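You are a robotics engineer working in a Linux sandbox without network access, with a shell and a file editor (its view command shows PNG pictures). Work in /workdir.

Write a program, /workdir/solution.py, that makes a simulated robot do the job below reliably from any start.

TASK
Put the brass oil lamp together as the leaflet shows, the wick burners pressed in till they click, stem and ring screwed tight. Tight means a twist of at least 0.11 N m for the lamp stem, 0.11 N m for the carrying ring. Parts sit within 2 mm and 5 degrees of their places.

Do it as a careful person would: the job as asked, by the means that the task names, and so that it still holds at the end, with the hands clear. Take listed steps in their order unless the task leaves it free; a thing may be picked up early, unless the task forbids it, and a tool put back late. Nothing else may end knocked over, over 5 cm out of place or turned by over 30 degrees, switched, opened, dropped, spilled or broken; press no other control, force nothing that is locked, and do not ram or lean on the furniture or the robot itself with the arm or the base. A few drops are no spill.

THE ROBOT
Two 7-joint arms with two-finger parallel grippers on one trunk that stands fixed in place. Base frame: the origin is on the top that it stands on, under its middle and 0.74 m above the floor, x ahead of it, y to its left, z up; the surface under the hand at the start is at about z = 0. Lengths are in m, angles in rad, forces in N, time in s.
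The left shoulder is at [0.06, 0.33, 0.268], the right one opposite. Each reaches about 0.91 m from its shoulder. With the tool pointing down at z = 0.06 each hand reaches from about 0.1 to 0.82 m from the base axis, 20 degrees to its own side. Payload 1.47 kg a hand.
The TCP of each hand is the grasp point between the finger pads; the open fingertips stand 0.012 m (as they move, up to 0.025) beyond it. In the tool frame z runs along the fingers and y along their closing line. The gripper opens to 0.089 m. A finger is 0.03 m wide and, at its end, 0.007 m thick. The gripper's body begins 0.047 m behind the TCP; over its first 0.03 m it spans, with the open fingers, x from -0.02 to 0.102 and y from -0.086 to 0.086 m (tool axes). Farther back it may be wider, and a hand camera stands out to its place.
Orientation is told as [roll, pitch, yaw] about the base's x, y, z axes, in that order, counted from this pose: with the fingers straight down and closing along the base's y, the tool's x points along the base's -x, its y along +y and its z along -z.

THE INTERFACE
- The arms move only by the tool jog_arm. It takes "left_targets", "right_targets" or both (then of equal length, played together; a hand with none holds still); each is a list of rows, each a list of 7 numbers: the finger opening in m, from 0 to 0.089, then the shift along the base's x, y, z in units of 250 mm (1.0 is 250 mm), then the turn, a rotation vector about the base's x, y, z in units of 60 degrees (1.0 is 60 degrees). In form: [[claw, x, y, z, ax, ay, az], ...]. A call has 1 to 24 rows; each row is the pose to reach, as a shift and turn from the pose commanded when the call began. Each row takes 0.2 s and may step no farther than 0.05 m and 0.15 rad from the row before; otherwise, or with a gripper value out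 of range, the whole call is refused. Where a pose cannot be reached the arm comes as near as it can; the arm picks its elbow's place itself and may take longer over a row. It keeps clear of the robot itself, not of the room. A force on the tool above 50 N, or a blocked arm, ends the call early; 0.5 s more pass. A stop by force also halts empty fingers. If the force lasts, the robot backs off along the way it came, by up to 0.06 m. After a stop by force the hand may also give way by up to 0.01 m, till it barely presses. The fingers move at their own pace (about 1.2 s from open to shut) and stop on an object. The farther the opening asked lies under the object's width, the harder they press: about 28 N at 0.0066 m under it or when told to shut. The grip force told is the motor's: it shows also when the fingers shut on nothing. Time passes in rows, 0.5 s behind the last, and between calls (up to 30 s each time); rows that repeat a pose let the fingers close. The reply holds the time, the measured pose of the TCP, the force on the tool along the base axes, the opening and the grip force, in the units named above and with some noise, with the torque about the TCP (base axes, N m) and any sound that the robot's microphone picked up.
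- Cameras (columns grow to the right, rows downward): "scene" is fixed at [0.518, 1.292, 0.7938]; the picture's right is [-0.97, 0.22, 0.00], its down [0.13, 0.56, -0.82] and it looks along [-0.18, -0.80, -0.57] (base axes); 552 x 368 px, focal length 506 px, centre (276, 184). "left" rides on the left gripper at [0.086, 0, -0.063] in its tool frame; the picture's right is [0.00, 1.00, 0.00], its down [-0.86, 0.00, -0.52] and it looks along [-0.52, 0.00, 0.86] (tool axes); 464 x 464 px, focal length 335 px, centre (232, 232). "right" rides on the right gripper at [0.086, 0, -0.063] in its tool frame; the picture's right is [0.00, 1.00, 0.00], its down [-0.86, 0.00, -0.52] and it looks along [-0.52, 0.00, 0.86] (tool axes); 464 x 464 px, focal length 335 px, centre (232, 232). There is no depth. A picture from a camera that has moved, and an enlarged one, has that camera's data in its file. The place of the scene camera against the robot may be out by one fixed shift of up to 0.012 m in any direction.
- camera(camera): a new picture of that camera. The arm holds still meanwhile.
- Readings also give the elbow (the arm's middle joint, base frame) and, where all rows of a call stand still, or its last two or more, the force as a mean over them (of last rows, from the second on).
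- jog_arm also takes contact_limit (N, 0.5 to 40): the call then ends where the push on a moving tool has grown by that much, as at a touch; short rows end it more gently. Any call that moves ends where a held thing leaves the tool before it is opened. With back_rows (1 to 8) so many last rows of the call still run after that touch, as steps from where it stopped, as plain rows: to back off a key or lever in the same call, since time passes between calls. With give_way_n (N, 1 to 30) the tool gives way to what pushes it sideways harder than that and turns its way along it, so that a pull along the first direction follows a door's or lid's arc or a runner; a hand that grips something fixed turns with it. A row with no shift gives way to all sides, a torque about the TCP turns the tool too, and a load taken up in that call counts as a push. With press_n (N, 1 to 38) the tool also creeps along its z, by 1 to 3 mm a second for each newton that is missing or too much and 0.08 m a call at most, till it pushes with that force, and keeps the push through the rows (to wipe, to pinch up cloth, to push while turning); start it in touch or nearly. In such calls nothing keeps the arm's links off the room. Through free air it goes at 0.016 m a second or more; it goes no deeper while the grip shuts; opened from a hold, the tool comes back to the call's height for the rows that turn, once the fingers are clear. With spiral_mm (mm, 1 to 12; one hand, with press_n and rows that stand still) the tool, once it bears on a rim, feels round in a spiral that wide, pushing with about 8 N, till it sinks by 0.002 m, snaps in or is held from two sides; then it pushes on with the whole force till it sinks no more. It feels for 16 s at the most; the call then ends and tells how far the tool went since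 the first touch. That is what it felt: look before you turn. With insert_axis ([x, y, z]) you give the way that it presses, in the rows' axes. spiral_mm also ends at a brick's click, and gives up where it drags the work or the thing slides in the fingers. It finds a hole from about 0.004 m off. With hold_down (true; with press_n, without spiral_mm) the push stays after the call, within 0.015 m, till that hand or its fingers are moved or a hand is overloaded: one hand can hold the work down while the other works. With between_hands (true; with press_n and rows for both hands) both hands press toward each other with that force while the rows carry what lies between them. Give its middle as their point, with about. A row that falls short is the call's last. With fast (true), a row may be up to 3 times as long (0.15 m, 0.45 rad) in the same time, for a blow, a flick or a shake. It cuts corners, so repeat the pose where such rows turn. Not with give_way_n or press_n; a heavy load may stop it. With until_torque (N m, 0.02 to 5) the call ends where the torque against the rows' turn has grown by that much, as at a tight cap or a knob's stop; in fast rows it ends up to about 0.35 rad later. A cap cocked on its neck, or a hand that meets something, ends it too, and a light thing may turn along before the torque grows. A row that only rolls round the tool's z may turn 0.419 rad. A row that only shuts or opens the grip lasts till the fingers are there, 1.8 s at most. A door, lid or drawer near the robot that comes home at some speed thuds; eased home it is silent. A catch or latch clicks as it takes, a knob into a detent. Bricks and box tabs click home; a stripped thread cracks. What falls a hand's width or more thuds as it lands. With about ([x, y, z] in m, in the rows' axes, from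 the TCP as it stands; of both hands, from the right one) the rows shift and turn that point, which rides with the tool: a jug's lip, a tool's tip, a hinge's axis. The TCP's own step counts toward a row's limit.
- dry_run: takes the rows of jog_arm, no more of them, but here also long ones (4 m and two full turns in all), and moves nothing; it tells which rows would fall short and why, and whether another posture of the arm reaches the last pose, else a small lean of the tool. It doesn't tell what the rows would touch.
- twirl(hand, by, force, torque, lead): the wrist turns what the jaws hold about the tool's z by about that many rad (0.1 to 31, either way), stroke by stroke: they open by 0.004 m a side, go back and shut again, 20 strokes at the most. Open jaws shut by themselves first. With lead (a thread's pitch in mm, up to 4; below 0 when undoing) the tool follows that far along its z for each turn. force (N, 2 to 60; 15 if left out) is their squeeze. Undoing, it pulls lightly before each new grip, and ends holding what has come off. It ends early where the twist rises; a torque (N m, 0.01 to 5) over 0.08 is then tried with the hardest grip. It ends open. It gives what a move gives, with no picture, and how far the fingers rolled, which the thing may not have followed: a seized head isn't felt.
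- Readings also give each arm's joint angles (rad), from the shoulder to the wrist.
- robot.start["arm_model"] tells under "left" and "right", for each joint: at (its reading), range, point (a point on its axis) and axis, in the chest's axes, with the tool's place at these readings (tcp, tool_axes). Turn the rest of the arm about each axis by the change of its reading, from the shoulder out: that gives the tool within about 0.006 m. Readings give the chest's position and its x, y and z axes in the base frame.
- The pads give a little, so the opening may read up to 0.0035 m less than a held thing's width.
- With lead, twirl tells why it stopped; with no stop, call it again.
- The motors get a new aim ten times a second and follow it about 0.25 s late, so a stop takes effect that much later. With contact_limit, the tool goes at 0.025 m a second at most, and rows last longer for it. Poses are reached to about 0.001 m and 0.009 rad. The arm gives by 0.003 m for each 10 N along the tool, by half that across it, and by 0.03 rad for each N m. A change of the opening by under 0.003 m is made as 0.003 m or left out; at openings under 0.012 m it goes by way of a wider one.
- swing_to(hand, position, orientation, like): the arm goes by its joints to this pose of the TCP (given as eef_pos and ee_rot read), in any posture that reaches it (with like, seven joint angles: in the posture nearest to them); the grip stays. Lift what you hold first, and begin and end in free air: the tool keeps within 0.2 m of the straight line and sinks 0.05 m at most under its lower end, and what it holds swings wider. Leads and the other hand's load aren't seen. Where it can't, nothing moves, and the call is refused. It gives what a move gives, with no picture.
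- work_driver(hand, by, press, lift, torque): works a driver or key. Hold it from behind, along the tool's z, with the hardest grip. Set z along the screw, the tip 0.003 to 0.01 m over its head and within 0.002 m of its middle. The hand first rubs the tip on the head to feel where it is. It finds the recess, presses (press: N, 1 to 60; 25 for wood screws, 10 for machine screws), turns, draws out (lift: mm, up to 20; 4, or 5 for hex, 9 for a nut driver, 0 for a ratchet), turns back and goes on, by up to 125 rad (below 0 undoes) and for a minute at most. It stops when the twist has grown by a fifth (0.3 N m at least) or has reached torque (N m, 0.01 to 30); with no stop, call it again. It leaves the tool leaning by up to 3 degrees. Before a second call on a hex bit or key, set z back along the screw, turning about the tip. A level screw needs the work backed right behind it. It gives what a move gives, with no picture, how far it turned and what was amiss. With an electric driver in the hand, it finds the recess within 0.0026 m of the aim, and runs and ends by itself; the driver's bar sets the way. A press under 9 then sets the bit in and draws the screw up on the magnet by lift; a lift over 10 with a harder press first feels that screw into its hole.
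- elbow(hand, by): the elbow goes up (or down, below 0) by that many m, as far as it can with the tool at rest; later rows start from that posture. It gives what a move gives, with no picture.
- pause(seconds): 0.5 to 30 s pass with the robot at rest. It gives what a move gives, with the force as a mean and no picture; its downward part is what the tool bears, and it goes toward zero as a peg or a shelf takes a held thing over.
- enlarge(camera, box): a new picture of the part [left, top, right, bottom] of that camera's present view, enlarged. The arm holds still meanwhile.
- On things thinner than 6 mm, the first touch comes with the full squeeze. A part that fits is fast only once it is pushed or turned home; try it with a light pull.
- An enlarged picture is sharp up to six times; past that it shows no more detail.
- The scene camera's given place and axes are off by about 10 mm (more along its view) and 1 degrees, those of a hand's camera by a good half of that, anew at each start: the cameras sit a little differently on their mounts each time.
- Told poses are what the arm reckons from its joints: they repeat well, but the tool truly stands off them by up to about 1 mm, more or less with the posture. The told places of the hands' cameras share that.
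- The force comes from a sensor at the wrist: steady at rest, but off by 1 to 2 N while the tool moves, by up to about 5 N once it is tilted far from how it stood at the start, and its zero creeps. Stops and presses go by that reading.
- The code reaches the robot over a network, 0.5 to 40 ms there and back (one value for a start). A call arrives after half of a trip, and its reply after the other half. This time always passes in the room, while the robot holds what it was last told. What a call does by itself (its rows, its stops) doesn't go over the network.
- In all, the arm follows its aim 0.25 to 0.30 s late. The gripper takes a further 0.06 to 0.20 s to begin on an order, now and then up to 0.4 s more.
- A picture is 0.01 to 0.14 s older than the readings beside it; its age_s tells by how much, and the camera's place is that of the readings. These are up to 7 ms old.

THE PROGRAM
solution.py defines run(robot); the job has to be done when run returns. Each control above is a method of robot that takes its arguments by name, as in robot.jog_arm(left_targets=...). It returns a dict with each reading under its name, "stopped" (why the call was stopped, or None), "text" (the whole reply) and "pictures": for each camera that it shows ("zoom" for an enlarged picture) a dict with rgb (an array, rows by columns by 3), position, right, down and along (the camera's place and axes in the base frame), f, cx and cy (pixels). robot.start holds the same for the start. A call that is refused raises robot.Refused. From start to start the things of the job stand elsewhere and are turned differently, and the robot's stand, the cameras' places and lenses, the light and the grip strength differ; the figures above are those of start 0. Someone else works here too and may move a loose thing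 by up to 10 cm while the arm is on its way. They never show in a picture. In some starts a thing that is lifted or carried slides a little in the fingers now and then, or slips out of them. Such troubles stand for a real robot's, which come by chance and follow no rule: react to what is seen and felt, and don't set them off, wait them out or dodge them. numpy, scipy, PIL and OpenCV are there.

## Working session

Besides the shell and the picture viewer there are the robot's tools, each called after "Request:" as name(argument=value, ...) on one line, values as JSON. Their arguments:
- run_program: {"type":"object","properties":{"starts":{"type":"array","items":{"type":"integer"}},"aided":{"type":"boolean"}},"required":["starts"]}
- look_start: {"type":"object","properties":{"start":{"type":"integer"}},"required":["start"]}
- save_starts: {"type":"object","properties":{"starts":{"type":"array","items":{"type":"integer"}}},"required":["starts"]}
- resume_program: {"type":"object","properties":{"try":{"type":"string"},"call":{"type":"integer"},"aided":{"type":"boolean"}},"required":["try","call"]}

Start 0 reads:
clock: 0.0
left_eef_pos: [0.3952, 0.4656, 0.2937]
left_ee_rot: [0.0, 0.0, 0.0]
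left_ft_force: [0.0, 0.0, 0.0]
left_moment: [0.0, 0.0, 0.0]
left_grip_width: 0.0888
left_finger_force: 0.1
left_joint angles: [-0.902, -0.445, 0.428, 2.239, 0.185, 1.316, 2.583]
left_elbow: [0.0259, 0.251, 0.553]
right_eef_pos: [0.4624, 0.0207, 0.3086]
right_ee_rot: [0.0, 0.0, 0.0]
right_ft_force: [0.0, 0.0, 0.0]
right_moment: [0.0, 0.0, 0.0]
right_grip_width: 0.0888
right_finger_force: 0.1
right_joint angles: [0.571, 0.192, 0.164, 1.576, -0.031, 1.375, -2.403]
right_elbow: [0.145, -0.2652, 0.546]
chest position: [-0.0001, -0.0001, 0.268]
chest axes: [[1.0, 0.0, 0.0], [0.0, 1.0, 0.0], [0.0, 0.0, 1.0]]
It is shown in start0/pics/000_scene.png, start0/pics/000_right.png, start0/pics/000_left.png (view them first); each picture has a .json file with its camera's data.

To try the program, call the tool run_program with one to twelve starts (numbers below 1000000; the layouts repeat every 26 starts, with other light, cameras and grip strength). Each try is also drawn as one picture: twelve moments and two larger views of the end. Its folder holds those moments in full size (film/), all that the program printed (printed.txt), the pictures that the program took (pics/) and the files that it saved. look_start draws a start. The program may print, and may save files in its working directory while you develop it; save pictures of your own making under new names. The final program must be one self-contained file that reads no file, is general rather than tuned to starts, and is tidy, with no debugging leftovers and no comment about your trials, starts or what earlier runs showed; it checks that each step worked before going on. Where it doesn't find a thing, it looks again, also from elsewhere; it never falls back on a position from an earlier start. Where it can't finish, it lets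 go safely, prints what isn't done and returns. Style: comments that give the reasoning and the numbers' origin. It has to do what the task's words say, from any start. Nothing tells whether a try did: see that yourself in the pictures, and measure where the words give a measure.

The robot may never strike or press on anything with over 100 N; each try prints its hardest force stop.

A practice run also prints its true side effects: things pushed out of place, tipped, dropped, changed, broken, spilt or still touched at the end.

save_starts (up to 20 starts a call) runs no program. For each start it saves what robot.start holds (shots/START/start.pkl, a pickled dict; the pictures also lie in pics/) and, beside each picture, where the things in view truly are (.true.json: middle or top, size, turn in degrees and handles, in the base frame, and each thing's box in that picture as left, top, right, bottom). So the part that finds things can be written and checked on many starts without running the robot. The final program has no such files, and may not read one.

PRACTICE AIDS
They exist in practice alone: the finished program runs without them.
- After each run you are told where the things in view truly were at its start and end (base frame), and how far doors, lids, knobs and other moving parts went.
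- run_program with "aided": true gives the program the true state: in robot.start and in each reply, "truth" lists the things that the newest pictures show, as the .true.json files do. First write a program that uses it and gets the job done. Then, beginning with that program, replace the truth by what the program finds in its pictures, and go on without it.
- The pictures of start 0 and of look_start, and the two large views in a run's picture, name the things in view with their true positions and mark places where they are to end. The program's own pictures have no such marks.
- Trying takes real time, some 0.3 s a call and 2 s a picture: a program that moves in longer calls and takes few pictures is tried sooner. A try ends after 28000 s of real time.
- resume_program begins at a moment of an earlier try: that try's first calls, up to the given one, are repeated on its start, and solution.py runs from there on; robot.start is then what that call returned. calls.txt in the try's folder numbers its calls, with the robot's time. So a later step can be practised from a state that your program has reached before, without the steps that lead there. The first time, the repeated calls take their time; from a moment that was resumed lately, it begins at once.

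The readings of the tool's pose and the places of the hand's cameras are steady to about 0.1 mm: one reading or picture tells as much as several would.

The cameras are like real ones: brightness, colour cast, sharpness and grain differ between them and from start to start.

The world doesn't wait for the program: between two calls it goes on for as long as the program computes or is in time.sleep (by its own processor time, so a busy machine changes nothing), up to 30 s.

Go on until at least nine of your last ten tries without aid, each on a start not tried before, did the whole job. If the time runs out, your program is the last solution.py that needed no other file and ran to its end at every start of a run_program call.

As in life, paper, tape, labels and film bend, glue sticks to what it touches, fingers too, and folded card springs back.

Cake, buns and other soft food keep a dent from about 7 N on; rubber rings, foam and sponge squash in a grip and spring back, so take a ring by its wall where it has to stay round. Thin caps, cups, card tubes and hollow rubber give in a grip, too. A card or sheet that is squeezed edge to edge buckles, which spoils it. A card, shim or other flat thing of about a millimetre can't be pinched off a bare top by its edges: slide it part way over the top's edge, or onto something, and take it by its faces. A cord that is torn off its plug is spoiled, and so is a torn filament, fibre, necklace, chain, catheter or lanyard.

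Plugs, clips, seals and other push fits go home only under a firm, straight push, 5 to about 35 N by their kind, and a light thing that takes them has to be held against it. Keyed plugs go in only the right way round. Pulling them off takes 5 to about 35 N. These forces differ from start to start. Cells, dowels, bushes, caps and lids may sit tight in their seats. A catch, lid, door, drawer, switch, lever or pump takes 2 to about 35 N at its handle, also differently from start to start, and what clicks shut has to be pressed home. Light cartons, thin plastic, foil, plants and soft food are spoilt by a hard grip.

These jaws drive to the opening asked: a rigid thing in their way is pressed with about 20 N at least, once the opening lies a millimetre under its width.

```bash
cd /workdir; ls -laR . | head -50; cat start0/pics/*.json; nproc; python3 -V
```

```text
.:
total 16
drwxr-xr-x  4 agent agent 4096 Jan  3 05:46 .
drwxr-xr-x 22 root  root  4096 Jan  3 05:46 ..
drwxr-xr-x  2 agent agent 4096 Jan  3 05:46 pics
drwxr-xr-x  3 agent agent 4096 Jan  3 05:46 start0

./pics:
total 8
drwxr-xr-x 2 agent agent 4096 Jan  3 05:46 .
drwxr-xr-x 4 agent agent 4096 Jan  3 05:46 ..

./start0:
total 12
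drwxr-xr-x 3 agent agent 4096 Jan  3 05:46 .
drwxr-xr-x 4 agent agent 4096 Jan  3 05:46 ..
drwxr-xr-x 2 agent agent 4096 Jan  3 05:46 pics

./start0/pics:
total 976
drwxr-xr-x 2 agent agent   4096 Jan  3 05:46 .
drwxr-xr-x 3 agent agent   4096 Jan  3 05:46 ..
-rw-r--r-- 1 agent agent    196 Jan  1  1970 000_left.json
-rw-r--r-- 1 agent agent 317840 Jan  1  1970 000_left.png
-rw-r--r-- 1 agent agent    197 Jan  1  1970 000_right.json
-rw-r--r-- 1 agent agent 316116 Jan  1  1970 000_right.png
-rw-r--r-- 1 agent agent    194 Jan  1  1970 000_scene.json
-rw-r--r-- 1 agent agent 339932 Jan  1  1970 000_scene.png
{"position": [0.3089, 0.4655, 0.3559], "right": [0.0014, 1.0, 0.0004], "down": [0.8558, -0.0015, 0.5173], "along": [0.5173, -0.0004, -0.8558], "f": 335.3, "cx": 232.0, "cy": 232.0, "age_s": 0.042}{"position": [0.3762, 0.0199, 0.3708], "right": [0.0005, 1.0, -0.0004], "down": [0.8555, -0.0002, 0.5178], "along": [0.5178, -0.0006, -0.8555], "f": 335.3, "cx": 232.0, "cy": 232.0, "age_s": 0.038}{"position": [0.518, 1.292, 0.7938], "right": [-0.9748, 0.223, 0.0], "down": [0.1273, 0.5565, -0.821], "along": [-0.1831, -0.8004, -0.5709], "f": 505.5, "cx": 276.0, "cy": 184.0, "age_s": 0.027}2
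Python 3.13.15
```

View /workdir/start0/pics/000_scene.png

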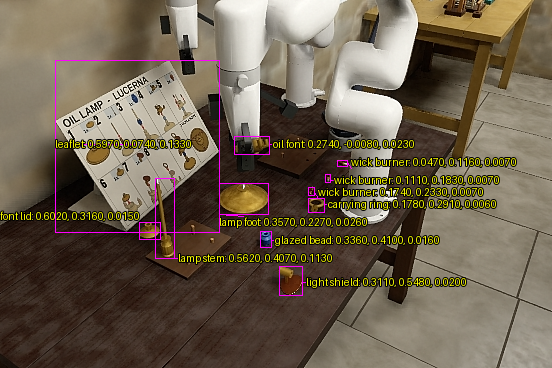

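View /workdir/start0/pics/000_right.png

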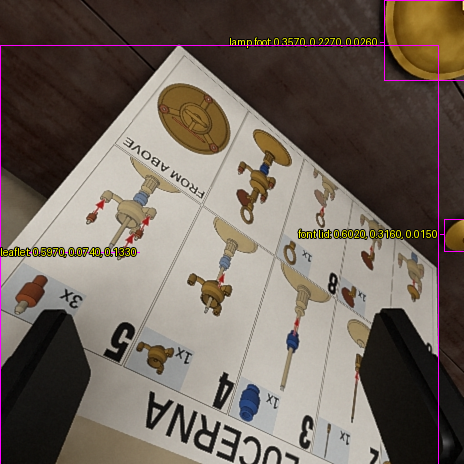

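View /workdir/start0/pics/000_left.png

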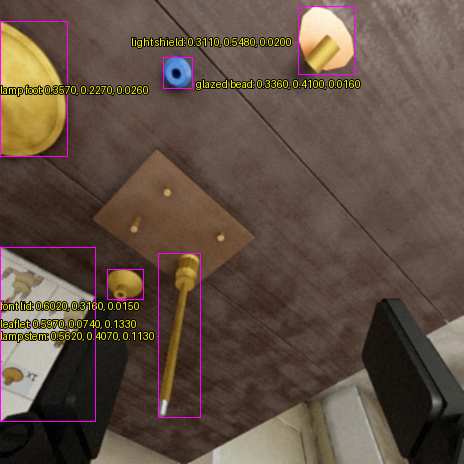

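Request:
save_starts(starts=[0,1,2,3,4,5,6,7,8,9,10,11,12])

```text
shots/0: start.pkl, pics/000_scene.true.json, pics/000_right.true.json, pics/000_left.true.json
shots/1: start.pkl, pics/000_scene.true.json, pics/000_right.true.json, pics/000_left.true.json
shots/2: start.pkl, pics/000_scene.true.json, pics/000_right.true.json, pics/000_left.true.json
shots/3: start.pkl, pics/000_scene.true.json, pics/000_right.true.json, pics/000_left.true.json
shots/4: start.pkl, pics/000_scene.true.json, pics/000_right.true.json, pics/000_left.true.json
shots/5: start.pkl, pics/000_scene.true.json, pics/000_right.true.json, pics/000_left.true.json
shots/6: start.pkl, pics/000_scene.true.json, pics/000_right.true.json, pics/000_left.true.json
shots/7: start.pkl, pics/000_scene.true.json, pics/000_right.true.json, pics/000_left.true.json
shots/8: start.pkl, pics/000_scene.true.json, pics/000_right.true.json, pics/000_left.true.json
shots/9: start.pkl, pics/000_scene.true.json, pics/000_right.true.json, pics/000_left.true.json
shots/10: start.pkl, pics/000_scene.true.json, pics/000_right.true.json, pics/000_left.true.json
shots/11: start.pkl, pics/000_scene.true.json, pics/000_right.true.json, pics/000_left.true.json
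shots/12: start.pkl, pics/000_scene.true.json, pics/000_right.true.json, pics/000_left.true.json
```

```bash
cd /workdir; ls shots shots/0 shots/0/pics; cat shots/0/pics/*scene.true.json
```

```text
shots:
0
1
10
11
12
2
3
4
5
6
7
8
9

shots/0:
pics
start.pkl

shots/0/pics:
000_left.json
000_left.png
000_left.true.json
000_right.json
000_right.png
000_right.true.json
000_scene.json
000_scene.png
000_scene.true.json
{"time_s": 0.0, "things": [{"name": "lamp foot", "centre": [0.357, 0.227, 0.026], "size": [0.13, 0.13, 0.052], "yaw": -168.0, "tilt": 0, "foot_top_z": [0.0, 0.052], "box": [219, 183, 268, 214]}, {"name": "glazed bead", "centre": [0.336, 0.41, 0.016], "size": [0.026, 0.026, 0.032], "yaw": -163.0, "tilt": 0, "foot_top_z": [0.0, 0.032], "box": [260, 231, 271, 247]}, {"name": "oil font", "centre": [0.274, -0.008, 0.023], "size": [0.112, 0.099, 0.05], "yaw": -44.0, "tilt": 34, "foot_top_z": [-0.039, 0.085], "box": [234, 136, 269, 154]}, {"name": "font lid", "centre": [0.602, 0.316, 0.015], "size": [0.048, 0.048, 0.03], "yaw": 62.0, "tilt": 0, "foot_top_z": [0.0, 0.03], "box": [139, 222, 160, 239]}, {"name": "light shield", "centre": [0.311, 0.548, 0.02], "size": [0.062, 0.041, 0.047], "yaw": 49.0, "tilt": 90, "foot_top_z": [0.0, 0.041], "box": [279, 266, 302, 295]}, {"name": "lamp stem", "centre": [0.562, 0.407, 0.113], "size": [0.027, 0.027, 0.206], "yaw": -135.0, "tilt": 0, "foot_top_z": [0.01, 0.216], "box": [155, 178, 174, 258]}, {"name": "wick burner", "centre": [0.174, 0.233, 0.007], "size": [0.014, 0.014, 0.033], "yaw": 62.0, "tilt": 90, "foot_top_z": [0.0, 0.014], "box": [308, 187, 314, 195]}, {"name": "wick burner", "centre": [0.111, 0.183, 0.007], "size": [0.014, 0.014, 0.033], "yaw": -103.0, "tilt": 90, "foot_top_z": [0.0, 0.014], "box": [325, 174, 330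, 182]}, {"name": "wick burner", "centre": [0.047, 0.116, 0.007], "size": [0.014, 0.014, 0.033], "yaw": -46.0, "tilt": 90, "foot_top_z": [0.0, 0.014], "box": [337, 160, 347, 166]}, {"name": "carrying ring", "centre": [0.178, 0.291, 0.006], "size": [0.046, 0.016, 0.059], "yaw": -25.0, "tilt": 95, "foot_top_z": [-0.004, 0.017], "box": [308, 198, 324, 212]}, {"name": "leaflet", "centre": [0.597, 0.074, 0.133], "size": [0.42, 0.193, 0.265], "yaw": -129.0, "tilt": 0, "foot_top_z": [0.0, 0.265], "box": [55, 60, 219, 232]}]}
```

Request:
save_starts(starts=[13,14,15,16,17,18,19,20,21,22,23,24,25])

```text
shots/13: start.pkl, pics/000_scene.true.json, pics/000_right.true.json, pics/000_left.true.json
shots/14: start.pkl, pics/000_scene.true.json, pics/000_right.true.json, pics/000_left.true.json
shots/15: start.pkl, pics/000_scene.true.json, pics/000_right.true.json, pics/000_left.true.json
shots/16: start.pkl, pics/000_scene.true.json, pics/000_right.true.json, pics/000_left.true.json
shots/17: start.pkl, pics/000_scene.true.json, pics/000_right.true.json, pics/000_left.true.json
shots/18: start.pkl, pics/000_scene.true.json, pics/000_right.true.json, pics/000_left.true.json
shots/19: start.pkl, pics/000_scene.true.json, pics/000_right.true.json, pics/000_left.true.json
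shots/20: start.pkl, pics/000_scene.true.json, pics/000_right.true.json, pics/000_left.true.json
shots/21: start.pkl, pics/000_scene.true.json, pics/000_right.true.json, pics/000_left.true.json
shots/22: start.pkl, pics/000_scene.true.json, pics/000_right.true.json, pics/000_left.true.json
shots/23: start.pkl, pics/000_scene.true.json, pics/000_right.true.json, pics/000_left.true.json
shots/24: start.pkl, pics/000_scene.true.json, pics/000_right.true.json, pics/000_left.true.json
shots/25: start.pkl, pics/000_scene.true.json, pics/000_right.true.json, pics/000_left.true.json
```

```bash
cd /workdir; cat > tools_dump.py <<'E'
import json,glob,pickle
for s in range(26):
    T={}
    for c in ['scene','left','right']:
        for t in json.load(open(f'shots/{s}/pics/000_{c}.true.json'))['things']:
            T[(t['name'],tuple(t['centre']))]=t
    st=pickle.load(open(f'shots/{s}/start.pkl','rb'))
    print('---',s,st['left_eef_pos'],st['right_eef_pos'],st['pictures']['scene']['position'],st['chest position'] if 'chest position' in st else None)
    for k in sorted(T):
        t=T[k];print('  ',t['name'],t['centre'],t['size'],t['yaw'],t['tilt'],[x for x in t if x not in('name','centre','size','yaw','tilt','foot_top_z','box')] or '')
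E
python3 tools_dump.py | head -130; python3 -c "
import pickle
st=pickle.load(open('shots/0/start.pkl','rb'))
for k,v in st.items():
    if k!='pictures': print(k,repr(v))
"
```

```text
--- 0 [0.3952, 0.4656, 0.2937] [0.4624, 0.0207, 0.3086] [0.518  1.292  0.7938] [-0.0001, -0.0001, 0.268]
   carrying ring [0.178, 0.291, 0.006] [0.046, 0.016, 0.059] -25.0 95 
   font lid [0.602, 0.316, 0.015] [0.048, 0.048, 0.03] 62.0 0 
   glazed bead [0.336, 0.41, 0.016] [0.026, 0.026, 0.032] -163.0 0 
   lamp foot [0.357, 0.227, 0.026] [0.13, 0.13, 0.052] -168.0 0 
   lamp stem [0.562, 0.407, 0.113] [0.027, 0.027, 0.206] -135.0 0 
   leaflet [0.597, 0.074, 0.133] [0.42, 0.193, 0.265] -129.0 0 
   light shield [0.311, 0.548, 0.02] [0.062, 0.041, 0.047] 49.0 90 
   oil font [0.274, -0.008, 0.023] [0.112, 0.099, 0.05] -44.0 34 
   wick burner [0.047, 0.116, 0.007] [0.014, 0.014, 0.033] -46.0 90 
   wick burner [0.111, 0.183, 0.007] [0.014, 0.014, 0.033] -103.0 90 
   wick burner [0.174, 0.233, 0.007] [0.014, 0.014, 0.033] 62.0 90 
--- 1 [0.068, 0.7309, 0.2627] [0.3854, 0.0684, 0.3299] [-0.0952  0.0187  0.758 ] [0.0, 0.0001, 0.268]
   carrying ring [0.043, 0.169, 0.006] [0.046, 0.016, 0.059] 17.0 95 
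   font lid [0.293, 0.295, 0.015] [0.048, 0.048, 0.03] 163.0 0 
   lamp foot [0.17, 0.163, 0.026] [0.13, 0.13, 0.052] -2.0 0 
   lamp stem [0.21, 0.485, 0.113] [0.027, 0.027, 0.206] -90.0 0 
   leaflet [0.465, 0.278, 0.133] [0.42, 0.193, 0.265] -93.0 0 
   light shield [0.276, 0.493, 0.025] [0.062, 0.041, 0.047] 53.0 76 
   oil font [0.301, -0.076, 0.025] [0.112, 0.099, 0.05] -86.0 1 
   wick burner [0.056, 0.072, 0.007] [0.014, 0.014, 0.033] 116.0 90 
   wick burner [0.062, -0.134, 0.007] [0.014, 0.014, 0.033] -151.0 90 
   wick burner [0.148, -0.22, 0.007] [0.014, 0.014, 0.033] 121.0 90 
--- 2 [0.4563, 0.0765, 0.2762] [0.4389, -0.4457, 0.3037] [-0.0756 -0.0251  1.02  ] [0.0, -0.0001, 0.2678]
   carrying ring [0.318, -0.328, 0.022] [0.046, 0.016, 0.059] 115.0 95 
   font lid [0.296, 0.293, 0.015] [0.048, 0.048, 0.03] 102.0 0 
   glazed bead [0.281, 0.096, 0.026] [0.026, 0.026, 0.032] -109.0 0 
   lamp foot [0.282, -0.065, 0.026] [0.13, 0.13, 0.052] -83.0 0 
   lamp stem [0.31, 0.185, 0.113] [0.027, 0.027, 0.206] -90.0 0 
   leaflet [0.617, -0.172, 0.133] [0.42, 0.193, 0.265] -90.0 0 
   light shield [0.117, 0.156, 0.02] [0.062, 0.041, 0.047] 67.0 90 
   oil font [0.425, -0.359, 0.025] [0.112, 0.099, 0.05] 90.0 0 
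   wick burner [0.156, -0.105, 0.007] [0.014, 0.014, 0.033] 84.0 90 
   wick burner [0.444, -0.109, 0.007] [0.014, 0.014, 0.033] 64.0 90 
--- 3 [0.3782, 0.4312, 0.3034] [0.4629, 0.001, 0.2731] [0.5638 1.3092 0.7997] [-0.0001, 0.0001, 0.268]
   carrying ring [0.046, 0.115, 0.006] [0.046, 0.016, 0.059] 14.0 95 
   font lid [0.576, 0.56, 0.015] [0.048, 0.048, 0.03] 46.0 0 
   glazed bead [0.4, 0.266, 0.016] [0.026, 0.026, 0.032] 116.0 0 
   lamp foot [0.273, 0.355, 0.026] [0.13, 0.13, 0.052] -27.0 0 
   lamp stem [0.562, 0.407, 0.113] [0.027, 0.027, 0.206] -135.0 0 
   leaflet [0.61, 0.098, 0.133] [0.42, 0.193, 0.265] -134.0 0 
   light shield [0.474, 0.376, 0.033] [0.062, 0.041, 0.047] -7.0 6 
   oil font [0.27, -0.023, 0.023] [0.112, 0.099, 0.05] -23.0 34 
   wick burner [0.167, 0.199, 0.007] [0.014, 0.014, 0.033] 101.0 90 
   wick burner [0.223, 0.208, 0.007] [0.014, 0.014, 0.033] -80.0 90 
   wick burner [0.282, 0.14, 0.007] [0.014, 0.014, 0.033] -111.0 90 
--- 4 [0.3644, 0.4148, 0.337] [0.4627, 0.0064, 0.2966] [0.7639 0.8475 0.6474] [-0.0, -0.0, 0.2681]
   carrying ring [0.143, 0.139, 0.013] [0.046, 0.016, 0.059] 139.0 90 
   font lid [0.432, 0.387, 0.025] [0.048, 0.048, 0.03] 135.0 0 
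   glazed bead [0.408, 0.179, 0.016] [0.026, 0.026, 0.032] 69.0 0 
   lamp foot [0.267, 0.295, 0.026] [0.13, 0.13, 0.052] 178.0 0 
   lamp stem [0.562, 0.407, 0.113] [0.027, 0.027, 0.206] -135.0 0 
   leaflet [0.566, 0.023, 0.133] [0.42, 0.193, 0.265] -139.0 0 
   light shield [0.456, 0.58, 0.02] [0.062, 0.041, 0.047] -26.0 90 
   oil font [0.233, 0.05, 0.041] [0.112, 0.099, 0.05] -178.0 0 
   wick burner [0.101, -0.141, 0.007] [0.014, 0.014, 0.033] -86.0 90 
   wick burner [0.158, 0.223, 0.007] [0.014, 0.014, 0.033] -42.0 90 
   wick burner [0.214, -0.107, 0.007] [0.014, 0.014, 0.033] 152.0 90 
--- 5 [0.4324, 0.3746, 0.3058] [0.3834, -0.0741, 0.297] [-0.1809  0.154   1.4062] [0.0, -0.0, 0.2681]
   carrying ring [0.273, -0.076, 0.022] [0.046, 0.016, 0.059] 70.0 95 
   font lid [0.398, 0.408, 0.015] [0.048, 0.048, 0.03] -124.0 0 
   glazed bead [0.269, 0.599, 0.016] [0.026, 0.026, 0.032] 131.0 0 
   lamp foot [0.24, 0.185, 0.026] [0.13, 0.13, 0.052] -95.0 0 
   lamp stem [0.26, 0.485, 0.113] [0.027, 0.027, 0.206] -90.0 0 
   leaflet [0.487, 0.098, 0.133] [0.42, 0.193, 0.265] -90.0 0 
   light shield [0.096, 0.135, 0.02] [0.062, 0.041, 0.047] 174.0 90 
   oil font [0.13, -0.14, 0.025] [0.112, 0.099, 0.05] 95.0 1 
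   wick burner [0.109, 0.075, 0.007] [0.014, 0.014, 0.033] 121.0 90 
   wick burner [0.347, 0.156, 0.007] [0.014, 0.014, 0.033] 178.0 90 
   wick burner [0.379, -0.184, 0.007] [0.014, 0.014, 0.033] 2.0 90 
--- 6 [0.4067, 0.4588, 0.2902] [0.3843, 0.0757, 0.321] [-0.2042  0.2048  1.3421] [-0.0001, -0.0002, 0.2679]
   carrying ring [0.244, 0.084, 0.022] [0.046, 0.016, 0.059] 64.0 95 
   font lid [0.282, 0.448, 0.015] [0.048, 0.048, 0.03] -41.0 0 
   glazed bead [0.485, 0.179, 0.016] [0.026, 0.026, 0.032] 31.0 0 
   lamp foot [0.242, 0.317, 0.026] [0.13, 0.13, 0.052] -120.0 0 
   lamp stem [0.562, 0.407, 0.113] [0.027, 0.027, 0.206] -135.0 0 
   leaflet [0.59, 0.007, 0.133] [0.42, 0.193, 0.265] -136.0 0 
   light shield [0.667, 0.389, 0.02] [0.062, 0.041, 0.047] 75.0 90 
   oil font [0.293, -0.007, 0.025] [0.112, 0.099, 0.05] 32.0 1 
   wick burner [0.069, 0.142, 0.007] [0.014, 0.014, 0.033] 7.0 90 
   wick burner [0.149, -0.161, 0.007] [0.014, 0.014, 0.033] -42.0 90 
   wick burner [0.402, 0.229, 0.007] [0.014, 0.014, 0.033] -85.0 90 
--- 7 [0.4013, 0.3601, 0.2651] [0.3906, -0.0308, 0.278] [-0.1307  0.0453  1.4095] [-0.0001, -0.0, 0.268]
   carrying ring [0.198, -0.081, 0.015] [0.046, 0.016, 0.059] 65.0 76 
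   glazed bead [0.373, 0.234, 0.016] [0.026, 0.026, 0.032] -35.0 0 
   lamp foot [0.228, 0.225, 0.026] [0.13, 0.13, 0.052] -136.0 0 
   lamp stem [0.31, 0.485, 0.113] [0.027, 0.027, 0.206] -90.0 0 
   leaflet [0.558, 0.224, 0.133] [0.42, 0.193, 0.265] -89.0 0 
   light shield [0.502, 0.516, 0.02] [0.062, 0.041, 0.047] -95.0 90 
   oil font [0.328, 0.012, 0.041] [0.112, 0.099, 0.05] -146.0 0 
   wick burner [0.088, 0.192, 0.007] [0.014, 0.014, 0.033] 56.0 90 
   wick burner [0.182, -0.148, 0.007] [0.014, 0.014, 0.033] -4.0 90 
   wick burner [0.372, -0.219, 0.007] [0.014, 0.014, 0.033] 3.0 90 
--- 8 [0.4594, -0.0584, 0.2219] [0.3765, -0.5186, 0.3316] [0.0877 0.0121 0.998 ] [0.0, -0.0001, 0.268]
   carrying ring [0.42, -0.223, 0.006] [0.046, 0.016, 0.059] 12.0 95 
   font lid [0.207, 0.076, 0.02] [0.048, 0.048, 0.03] 70.0 20 
   glazed bead [0.161, 0.009, 0.016] [0.026, 0.026, 0.032] -73.0 0 
   lamp foot [0.354, -0.035, 0.026] [0.13, 0.13, 0.052] 144.0 0 
   lamp stem [0.31, 0.185, 0.113] [0.027, 0.027, 0.206] -90.0 0 
   leaflet [0.591, -0.083, 0.133] [0.42, 0.193, 0.265] -88.0 0 
   light shield [0.14, -0.071, 0.02] [0.062, 0.041, 0.047] 100.0 90 
   oil font [0.415, -0.351, 0.025] [0.112, 0.099, 0.05] 1.0 0 
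   wick burner [0.118, -0.194, 0.007] [0.014, 0.014, 0.033] 157.0 90 
   wick burner [0.142, -0.137, 0.007] [0.014, 0.014, 0.033] -63.0 90 
   wick burner [0.26, -0.513, 0.007] [0.014, 0.014, 0.033] 15.0 90 
--- 9 [0.4243, 0.4505, 0.3082] [0.4615, 0.0319, 0.3188] [0.0432 0.901  0.7215] [0.0, 0.0001, 0.2682]
   carrying ring [0.31, 0.09, 0.006] [0.046, 0.016, 0.059] -174.0 95 
   font lid [0.223, 0.53, 0.021] [0.048, 0.048, 0.03] -126.0 26 
   glazed bead [0.464, 0.408, 0.016] [0.026, 0.026, 0.032] -152.0 0 
   lamp foot [0.239, 0.251, 0.026] [0.13, 0.13, 0.052] 17.0 0 
   lamp stem [0.31, 0.485, 0.113] [0.027, 0.027, 0.206] -90.0 0 
   leaflet [0.597, 0.158, 0.133] [0.42, 0.193, 0.265] -92.0 0 
   light shield [0.233, 0.571, 0.025] [0.062, 0.041, 0.047] -180.0 73 
   oil font [0.409, -0.078, 0.025] [0.112, 0.099, 0.05] 8.0 3 
   wick burner [0.186, 0.122, 0.007] [0.014, 0.014, 0.033] 132.0 90 
--- 10 [0.463, -0.007, 0.3246] [0.3927, -0.4049, 0.3217] [0.0032 0.0011 1.0446] [-0.0001, 0.0001, 0.2681]
   font lid [0.157, -0.122, 0.015] [0.048, 0.048, 0.03] 94.0 0 
   glazed bead [0.196, 0.298, 0.016] [0.026, 0.026, 0.032] 34.0 0 
   lamp foot [0.355, -0.075, 0.026] [0.13, 0.13, 0.052] 38.0 0 
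   lamp stem [0.31, 0.185, 0.113] [0.027, 0.027, 0.206] -90.0 0 
   leaflet [0.593, -0.035, 0.133] [0.42, 0.193, 0.265] -91.0 0 
   light shield [0.103, 0.082, 0.02] [0.062, 0.041, 0.047] 59.0 90 
   oil font [0.402, -0.294, 0.025] [0.112, 0.099, 0.05] 125.0 5 
   wick burner [0.043, -0.139, 0.007] [0.014, 0.014, 0.033] 93.0 90 
   wick burner [0.163, -0.2, 0.007] [0.014, 0.014, 0.033] -81.0 90 
   wick burner [0.39, -0.442, 0.007] [0.014, 0.014, 0.033] -131.0 90 
--- 11 [0.4049, 0.4969, 0.3174] [0.3894, 0.0393, 0.3366] [0.9463 1.269  1.1444] [0.0001, 0.0001, 0.2679]
   carrying ring [0.203, 0.217, 0.006] [0.046, 0.016, 0.059] 119.0 95 
   font lid [0.458, 0.142, 0.015] [0.048, 0.048, 0.03] 21.0 0 
   glazed bead [0.243, 0.389, 0.016] [0.026, 0.026, 0.032] 162.0 0 
stopped None
text 'clock: 0.0\nleft_eef_pos: [0.3952, 0.4656, 0.2937]\nleft_ee_rot: [0.0, 0.0, 0.0]\nleft_ft_force: [0.0, 0.0, 0.0]\nleft_moment: [0.0, 0.0, 0.0]\nleft_grip_width: 0.0888\nleft_finger_force: 0.1\nleft_joint angles: [-0.902, -0.445, 0.428, 2.239, 0.185, 1.316, 2.583]\nleft_elbow: [0.0259, 0.251, 0.553]\nright_eef_pos: [0.4624, 0.0207, 0.3086]\nright_ee_rot: [0.0, 0.0, 0.0]\nright_ft_force: [0.0, 0.0, 0.0]\nright_moment: [0.0, 0.0, 0.0]\nright_grip_width: 0.0888\nright_finger_force: 0.1\nright_joint angles: [0.571, 0.192, 0.164, 1.576, -0.031, 1.375, -2.403]\nright_elbow: [0.145, -0.2652, 0.546]\nchest position: [-0.0001, -0.0001, 0.268]\nchest axes: [[1.0, 0.0, 0.0], [0.0, 1.0, 0.0], [0.0, 0.0, 1.0]]'
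clock 0.0
left_eef_pos [0.3952, 0.4656, 0.2937]
left_ee_rot [0.0, 0.0, 0.0]
left_ft_force [0.0, 0.0, 0.0]
left_moment [0.0, 0.0, 0.0]
left_grip_width 0.0888
left_finger_force 0.1
left_joint angles [-0.902, -0.445, 0.428, 2.239, 0.185, 1.316, 2.583]
left_elbow [0.0259, 0.251, 0.553]
right_eef_pos [0.4624, 0.0207, 0.3086]
right_ee_rot [0.0, 0.0, 0.0]
right_ft_force [0.0, 0.0, 0.0]
right_moment [0.0, 0.0, 0.0]
right_grip_width 0.0888
right_finger_force 0.1
right_joint angles [0.571, 0.192, 0.164, 1.576, -0.031, 1.375, -2.403]
right_elbow [0.145, -0.2652, 0.546]
chest position [-0.0001, -0.0001, 0.268]
chest axes [[1.0, 0.0, 0.0], [0.0, 1.0, 0.0], [0.0, 0.0, 1.0]]
arm_model {'left': {'at': [-0.90251, -0.44436, 0.42848, 2.23856, 0.18483, 1.31633, 2.58221], 'range': [[-3.05433, 3.05433], [-2.02458, 2.05949], [-3.05433, 3.05433], [-0.05236, 3.15905], [-3.05433, 3.05433], [-1.65806, 3.10669], [-3.05433, 3.05433]], 'point': [[0.06, 0.33, 0.0], [0.06, 0.33, 0.0], [-0.0181, 0.2311, 0.2646], [0.0258, 0.2515, 0.2851], [0.3307, 0.4252, 0.2725], [0.3307, 0.4252, 0.2725], [0.3951, 0.4655, 0.1755]], 'axis': [[0.0, 0.0, -1.0], [-0.7849, 0.6197, 0.0], [0.2664, 0.3374, -0.9029], [-0.4815, 0.8581, 0.1786], [-0.8206, -0.5129, 0.2521], [-0.5299, 0.8481, 0.0008], [0.0008, -0.0004, 1.0]], 'slides': [False, False, False, False, False, False, False], 'tcp': [0.395, 0.4656, 0.0257], 'tool_axes': [[-1.0, 0.0008, 0.0008], [0.0008, 1.0, 0.0004], [-0.0008, 0.0004, -1.0]]}, 'right': {'at': [0.57142, 0.19164, 0.16406, 1.57673, -0.03176, 1.37602, -2.40262], 'range': [[-3.05433, 3.05433], [-2.02458, 2.05949], [-3.05433, 3.05433], [-0.05236, 3.15905], [-3.05433, 3.05433], [-1.65806, 3.10669], [-3.05433, 3.05433]], 'point': [[0.06, -0.33, 0.0], [0.06, -0.33, 0.0], [0.107, -0.2998, 0.2877], [0.1451, -0.2651,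 0.2778], [0.4063, -0.0306, 0.2874], [0.4063, -0.0306, 0.2874], [0.4624, 0.0206, 0.1904]], 'axis': [[0.0, 0.0, 1.0], [-0.5409, 0.8411, 0.0], [0.1602, 0.103, 0.9817], [-0.6685, 0.7431, 0.0311], [0.7253, 0.6606, -0.1937], [-0.6733, 0.7393, -0.0001], [-0.0001, -0.0002, -1.0]], 'slides': [False, False, False, False, False, False, False], 'tcp': [0.4624, 0.0206, 0.0406], 'tool_axes': [[-1.0, 0.0003, 0.0001], [0.0003, 1.0, -0.0002], [-0.0001, -0.0002, -1.0]]}}
```

```bash
cd /workdir; cat > tools_dump.py <<'E'
import json,glob,pickle
import numpy as np
names=['lamp foot','lamp stem','leaflet','glazed bead','oil font','font lid','light shield','carrying ring','wick burner']
D={}
for s in range(26):
    T={}
    for c in ['scene','left','right']:
        for t in json.load(open(f'shots/{s}/pics/000_{c}.true.json'))['things']:
            T[(t['name'],tuple(t['centre']))]=t
    D[s]=T
print(set(k[0] for s in D for k in D[s]))
for n in names[:-1]:
    print(n)
    o=[]
    for s in D:
        for k,t in D[s].items():
            if k[0]==n: o.append(f"{s}:{','.join(str(int(round(x*1000))) for x in t['centre'])} y{int(t['yaw'])} t{t['tilt']}")
    print(' | '.join(o))
print('burner')
print(' | '.join(f"{s}:"+' '.join(','.join(str(int(round(x*1000))) for x in t['centre'])+('' if t['tilt']==90 else 't%d'%t['tilt']) for k,t in D[s].items() if k[0]=='wick burner') for s in D))
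E
python3 tools_dump.py
python3 -c "
from PIL import Image
for j,rg in enumerate([range(0,9),range(9,18),range(18,26)]):
    im=Image.new('RGB',(552*3,368*3))
    for i,s in enumerate(rg):
        im.paste(Image.open(f'shots/{s}/pics/000_scene.png'),(552*(i%3),368*(i//3)))
    im.save(f'/tmp/m{j}.png')
"
```

```text
{'light shield', 'carrying ring', 'lamp foot', 'glazed bead', 'oil font', 'wick burner', 'leaflet', 'font lid', 'lamp stem'}
lamp foot
0:357,227,26 y-168 t0 | 1:170,163,26 y-2 t0 | 2:282,-65,26 y-83 t0 | 3:273,355,26 y-27 t0 | 4:267,295,26 y178 t0 | 5:240,185,26 y-95 t0 | 6:242,317,26 y-120 t0 | 7:228,225,26 y-136 t0 | 8:354,-35,26 y144 t0 | 9:239,251,26 y17 t0 | 10:355,-75,26 y38 t0 | 11:352,239,26 y-65 t0 | 12:426,176,26 y-25 t0 | 13:216,241,26 y20 t0 | 14:367,252,26 y-143 t0 | 15:283,195,26 y-9 t0 | 16:190,-176,26 y-141 t0 | 17:285,318,26 y103 t0 | 18:269,322,26 y-42 t0 | 19:373,239,26 y68 t0 | 20:235,-91,26 y-124 t0 | 21:217,283,26 y-175 t0 | 22:252,297,26 y173 t0 | 23:386,149,26 y76 t0 | 24:421,192,26 y-177 t0 | 25:468,186,26 y123 t0
lamp stem
0:562,407,113 y-135 t0 | 1:210,485,113 y-90 t0 | 2:310,185,113 y-90 t0 | 3:562,407,113 y-135 t0 | 4:562,407,113 y-135 t0 | 5:260,485,113 y-90 t0 | 6:562,407,113 y-135 t0 | 7:310,485,113 y-90 t0 | 8:310,185,113 y-90 t0 | 9:310,485,113 y-90 t0 | 10:310,185,113 y-90 t0 | 11:562,407,113 y-135 t0 | 12:562,407,113 y-135 t0 | 13:310,535,113 y-90 t0 | 14:562,407,113 y-135 t0 | 16:310,85,113 y-90 t0 | 17:562,407,113 y-135 t0 | 18:562,407,113 y-135 t0 | 19:562,407,113 y-135 t0 | 20:310,185,113 y-90 t0 | 21:260,535,113 y-90 t0 | 22:562,407,113 y-135 t0 | 23:310,485,113 y-90 t0 | 24:562,407,113 y-135 t0 | 25:562,407,113 y-135 t0
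leaflet
0:597,74,133 y-129 t0 | 1:465,278,133 y-93 t0 | 2:617,-172,133 y-90 t0 | 3:610,98,133 y-134 t0 | 4:566,23,133 y-139 t0 | 5:487,98,133 y-90 t0 | 6:590,7,133 y-136 t0 | 7:558,224,133 y-89 t0 | 8:591,-83,133 y-88 t0 | 9:597,158,133 y-92 t0 | 10:593,-35,133 y-91 t0 | 11:623,66,133 y-142 t0 | 12:553,-6,133 y-135 t0 | 13:608,384,133 y-90 t0 | 14:611,13,133 y-135 t0 | 15:577,163,133 y-98 t0 | 16:576,-196,133 y-91 t0 | 17:576,59,133 y-135 t0 | 18:644,90,133 y-127 t0 | 19:602,25,133 y-139 t0 | 20:592,-49,133 y-90 t0 | 21:518,296,133 y-87 t0 | 22:520,-58,133 y-137 t0 | 23:601,223,133 y-94 t0 | 24:521,-35,133 y-136 t0 | 25:556,-28,133 y-135 t0
glazed bead
0:336,410,16 y-163 t0 | 2:281,96,26 y-109 t0 | 3:400,266,16 y116 t0 | 4:408,179,16 y69 t0 | 5:269,599,16 y131 t0 | 6:485,179,16 y31 t0 | 7:373,234,16 y-35 t0 | 8:161,9,16 y-73 t0 | 9:464,408,16 y-152 t0 | 10:196,298,16 y34 t0 | 11:243,389,16 y162 t0 | 12:443,497,16 y-46 t0 | 13:476,424,16 y81 t0 | 14:504,561,16 y-169 t0 | 15:276,379,26 y-96 t0 | 16:181,106,16 y47 t0 | 17:567,340,16 y-107 t0 | 18:482,290,16 y-164 t0 | 19:487,181,16 y76 t0 | 20:159,152,16 y-55 t0 | 21:355,343,16 y-153 t0 | 22:583,314,16 y-179 t0 | 23:263,272,16 y-81 t0 | 24:624,398,16 y-137 t0 | 25:500,414,26 y-54 t0
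oil font
0:274,-8,23 y-44 t34 | 1:301,-76,25 y-86 t1 | 2:425,-359,25 y90 t0 | 3:270,-23,23 y-23 t34 | 4:233,50,41 y-178 t0 | 5:130,-140,25 y95 t1 | 6:293,-7,25 y32 t1 | 7:328,12,41 y-146 t0 | 8:415,-351,25 y1 t0 | 9:409,-78,25 y8 t3 | 10:402,-294,25 y125 t5 | 11:93,-102,25 y-56 t0 | 12:100,-108,25 y-50 t0 | 13:397,66,25 y-64 t1 | 14:312,25,25 y-47 t0 | 15:348,8,41 y-160 t0 | 16:392,-408,26 y9 t5 | 17:251,46,41 y39 t0 | 18:261,-34,25 y-57 t0 | 19:298,54,27 y-128 t6 | 20:407,-340,25 y22 t4 | 21:133,-112,25 y-105 t5 | 22:101,-86,25 y165 t0 | 23:316,-45,41 y91 t0 | 24:296,23,27 y-133 t4 | 25:301,14,25 y-85 t0
font lid
0:602,316,15 y62 t0 | 1:293,295,15 y163 t0 | 2:296,293,15 y102 t0 | 3:576,560,15 y46 t0 | 4:432,387,25 y135 t0 | 5:398,408,15 y-124 t0 | 6:282,448,15 y-41 t0 | 8:207,76,20 y70 t20 | 9:223,530,21 y-126 t26 | 10:157,-122,15 y94 t0 | 11:458,142,15 y21 t0 | 12:291,320,15 y85 t0 | 13:424,248,15 y68 t0 | 14:430,468,15 y156 t0 | 15:105,184,15 y-25 t0 | 16:160,-14,15 y47 t0 | 17:418,205,15 y63 t0 | 18:364,389,15 y25 t0 | 19:354,420,15 y-51 t0 | 20:411,50,15 y-141 t0 | 21:366,569,15 y46 t0 | 22:419,209,15 y23 t0 | 23:174,182,15 y-72 t0 | 24:301,352,15 y-160 t0 | 25:327,301,15 y-143 t0
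light shield
0:311,548,20 y49 t90 | 1:276,493,25 y53 t76 | 2:117,156,20 y67 t90 | 3:474,376,33 y-7 t6 | 4:456,580,20 y-26 t90 | 5:96,135,20 y174 t90 | 6:667,389,20 y75 t90 | 7:502,516,20 y-95 t90 | 8:140,-71,20 y100 t90 | 9:233,571,25 y-180 t73 | 10:103,82,20 y59 t90 | 11:544,259,20 y140 t90 | 12:249,421,20 y109 t90 | 13:328,434,33 y-15 t6 | 14:666,531,20 y-96 t90 | 15:496,487,20 y-51 t90 | 16:370,141,20 y94 t90 | 17:487,227,20 y89 t90 | 18:409,197,20 y150 t90 | 19:472,491,20 y-136 t90 | 20:414,-86,20 y174 t90 | 21:340,519,20 y4 t90 | 22:362,390,20 y-131 t90 | 23:399,289,20 y-117 t90 | 24:395,374,26 y-125 t71 | 25:389,431,20 y-39 t90
carrying ring
0:178,291,6 y-25 t95 | 1:43,169,6 y17 t95 | 2:318,-328,22 y115 t95 | 3:46,115,6 y14 t95 | 4:143,139,13 y139 t90 | 5:273,-76,22 y70 t95 | 6:244,84,22 y64 t95 | 7:198,-81,15 y65 t76 | 8:420,-223,6 y12 t95 | 9:310,90,6 y-174 t95 | 11:203,217,6 y119 t95 | 12:154,86,22 y27 t95 | 13:178,-112,6 y-49 t95 | 14:139,192,6 y-62 t95 | 15:413,-109,6 y55 t95 | 17:122,-5,22 y128 t95 | 19:213,148,17 y-172 t110 | 20:246,-502,6 y-138 t95 | 21:288,44,22 y126 t95 | 22:52,103,6 y74 t95 | 23:417,-82,6 y-13 t95 | 24:123,-44,18 y9 t109 | 25:130,-104,6 y0 t95
burner
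0:174,233,7 111,183,7 47,116,7 | 1:56,72,7 148,-220,7 62,-134,7 | 2:444,-109,7 156,-105,7 | 3:282,140,7 167,199,7 223,208,7 | 4:214,-107,7 101,-141,7 158,223,7 | 5:109,75,7 347,156,7 379,-184,7 | 6:402,229,7 149,-161,7 69,142,7 | 7:182,-148,7 88,192,7 372,-219,7 | 8:260,-513,7 142,-137,7 118,-194,7 | 9:186,122,7 | 10:390,-442,7 43,-139,7 163,-200,7 | 11:349,49,7 386,101,7 | 12:270,149,7 356,16,7 | 13:404,177,7 352,244,7 154,97,7 | 14:245,-103,7 237,239,7 64,109,7 | 15:331,-248,7 165,39,7 163,-116,7 | 16:352,-245,7 416,-315,7 | 17:227,196,7 344,-145,7 103,-99,7 | 18:338,247,7 356,105,7 286,179,7 | 19:284,-88,7 310,367,7 30,171,7 | 20:456,-484,7 70,-165,7 389,-214,7 | 21:365,183,7 371,241,7 342,-149,7 | 22:366,8,7 -19,207,7 368,127,7 | 23:178,78,7 444,29,7 124,-91,7 | 24:245,-115,7 365,70,7 271,232,7 | 25:19,136,7
```

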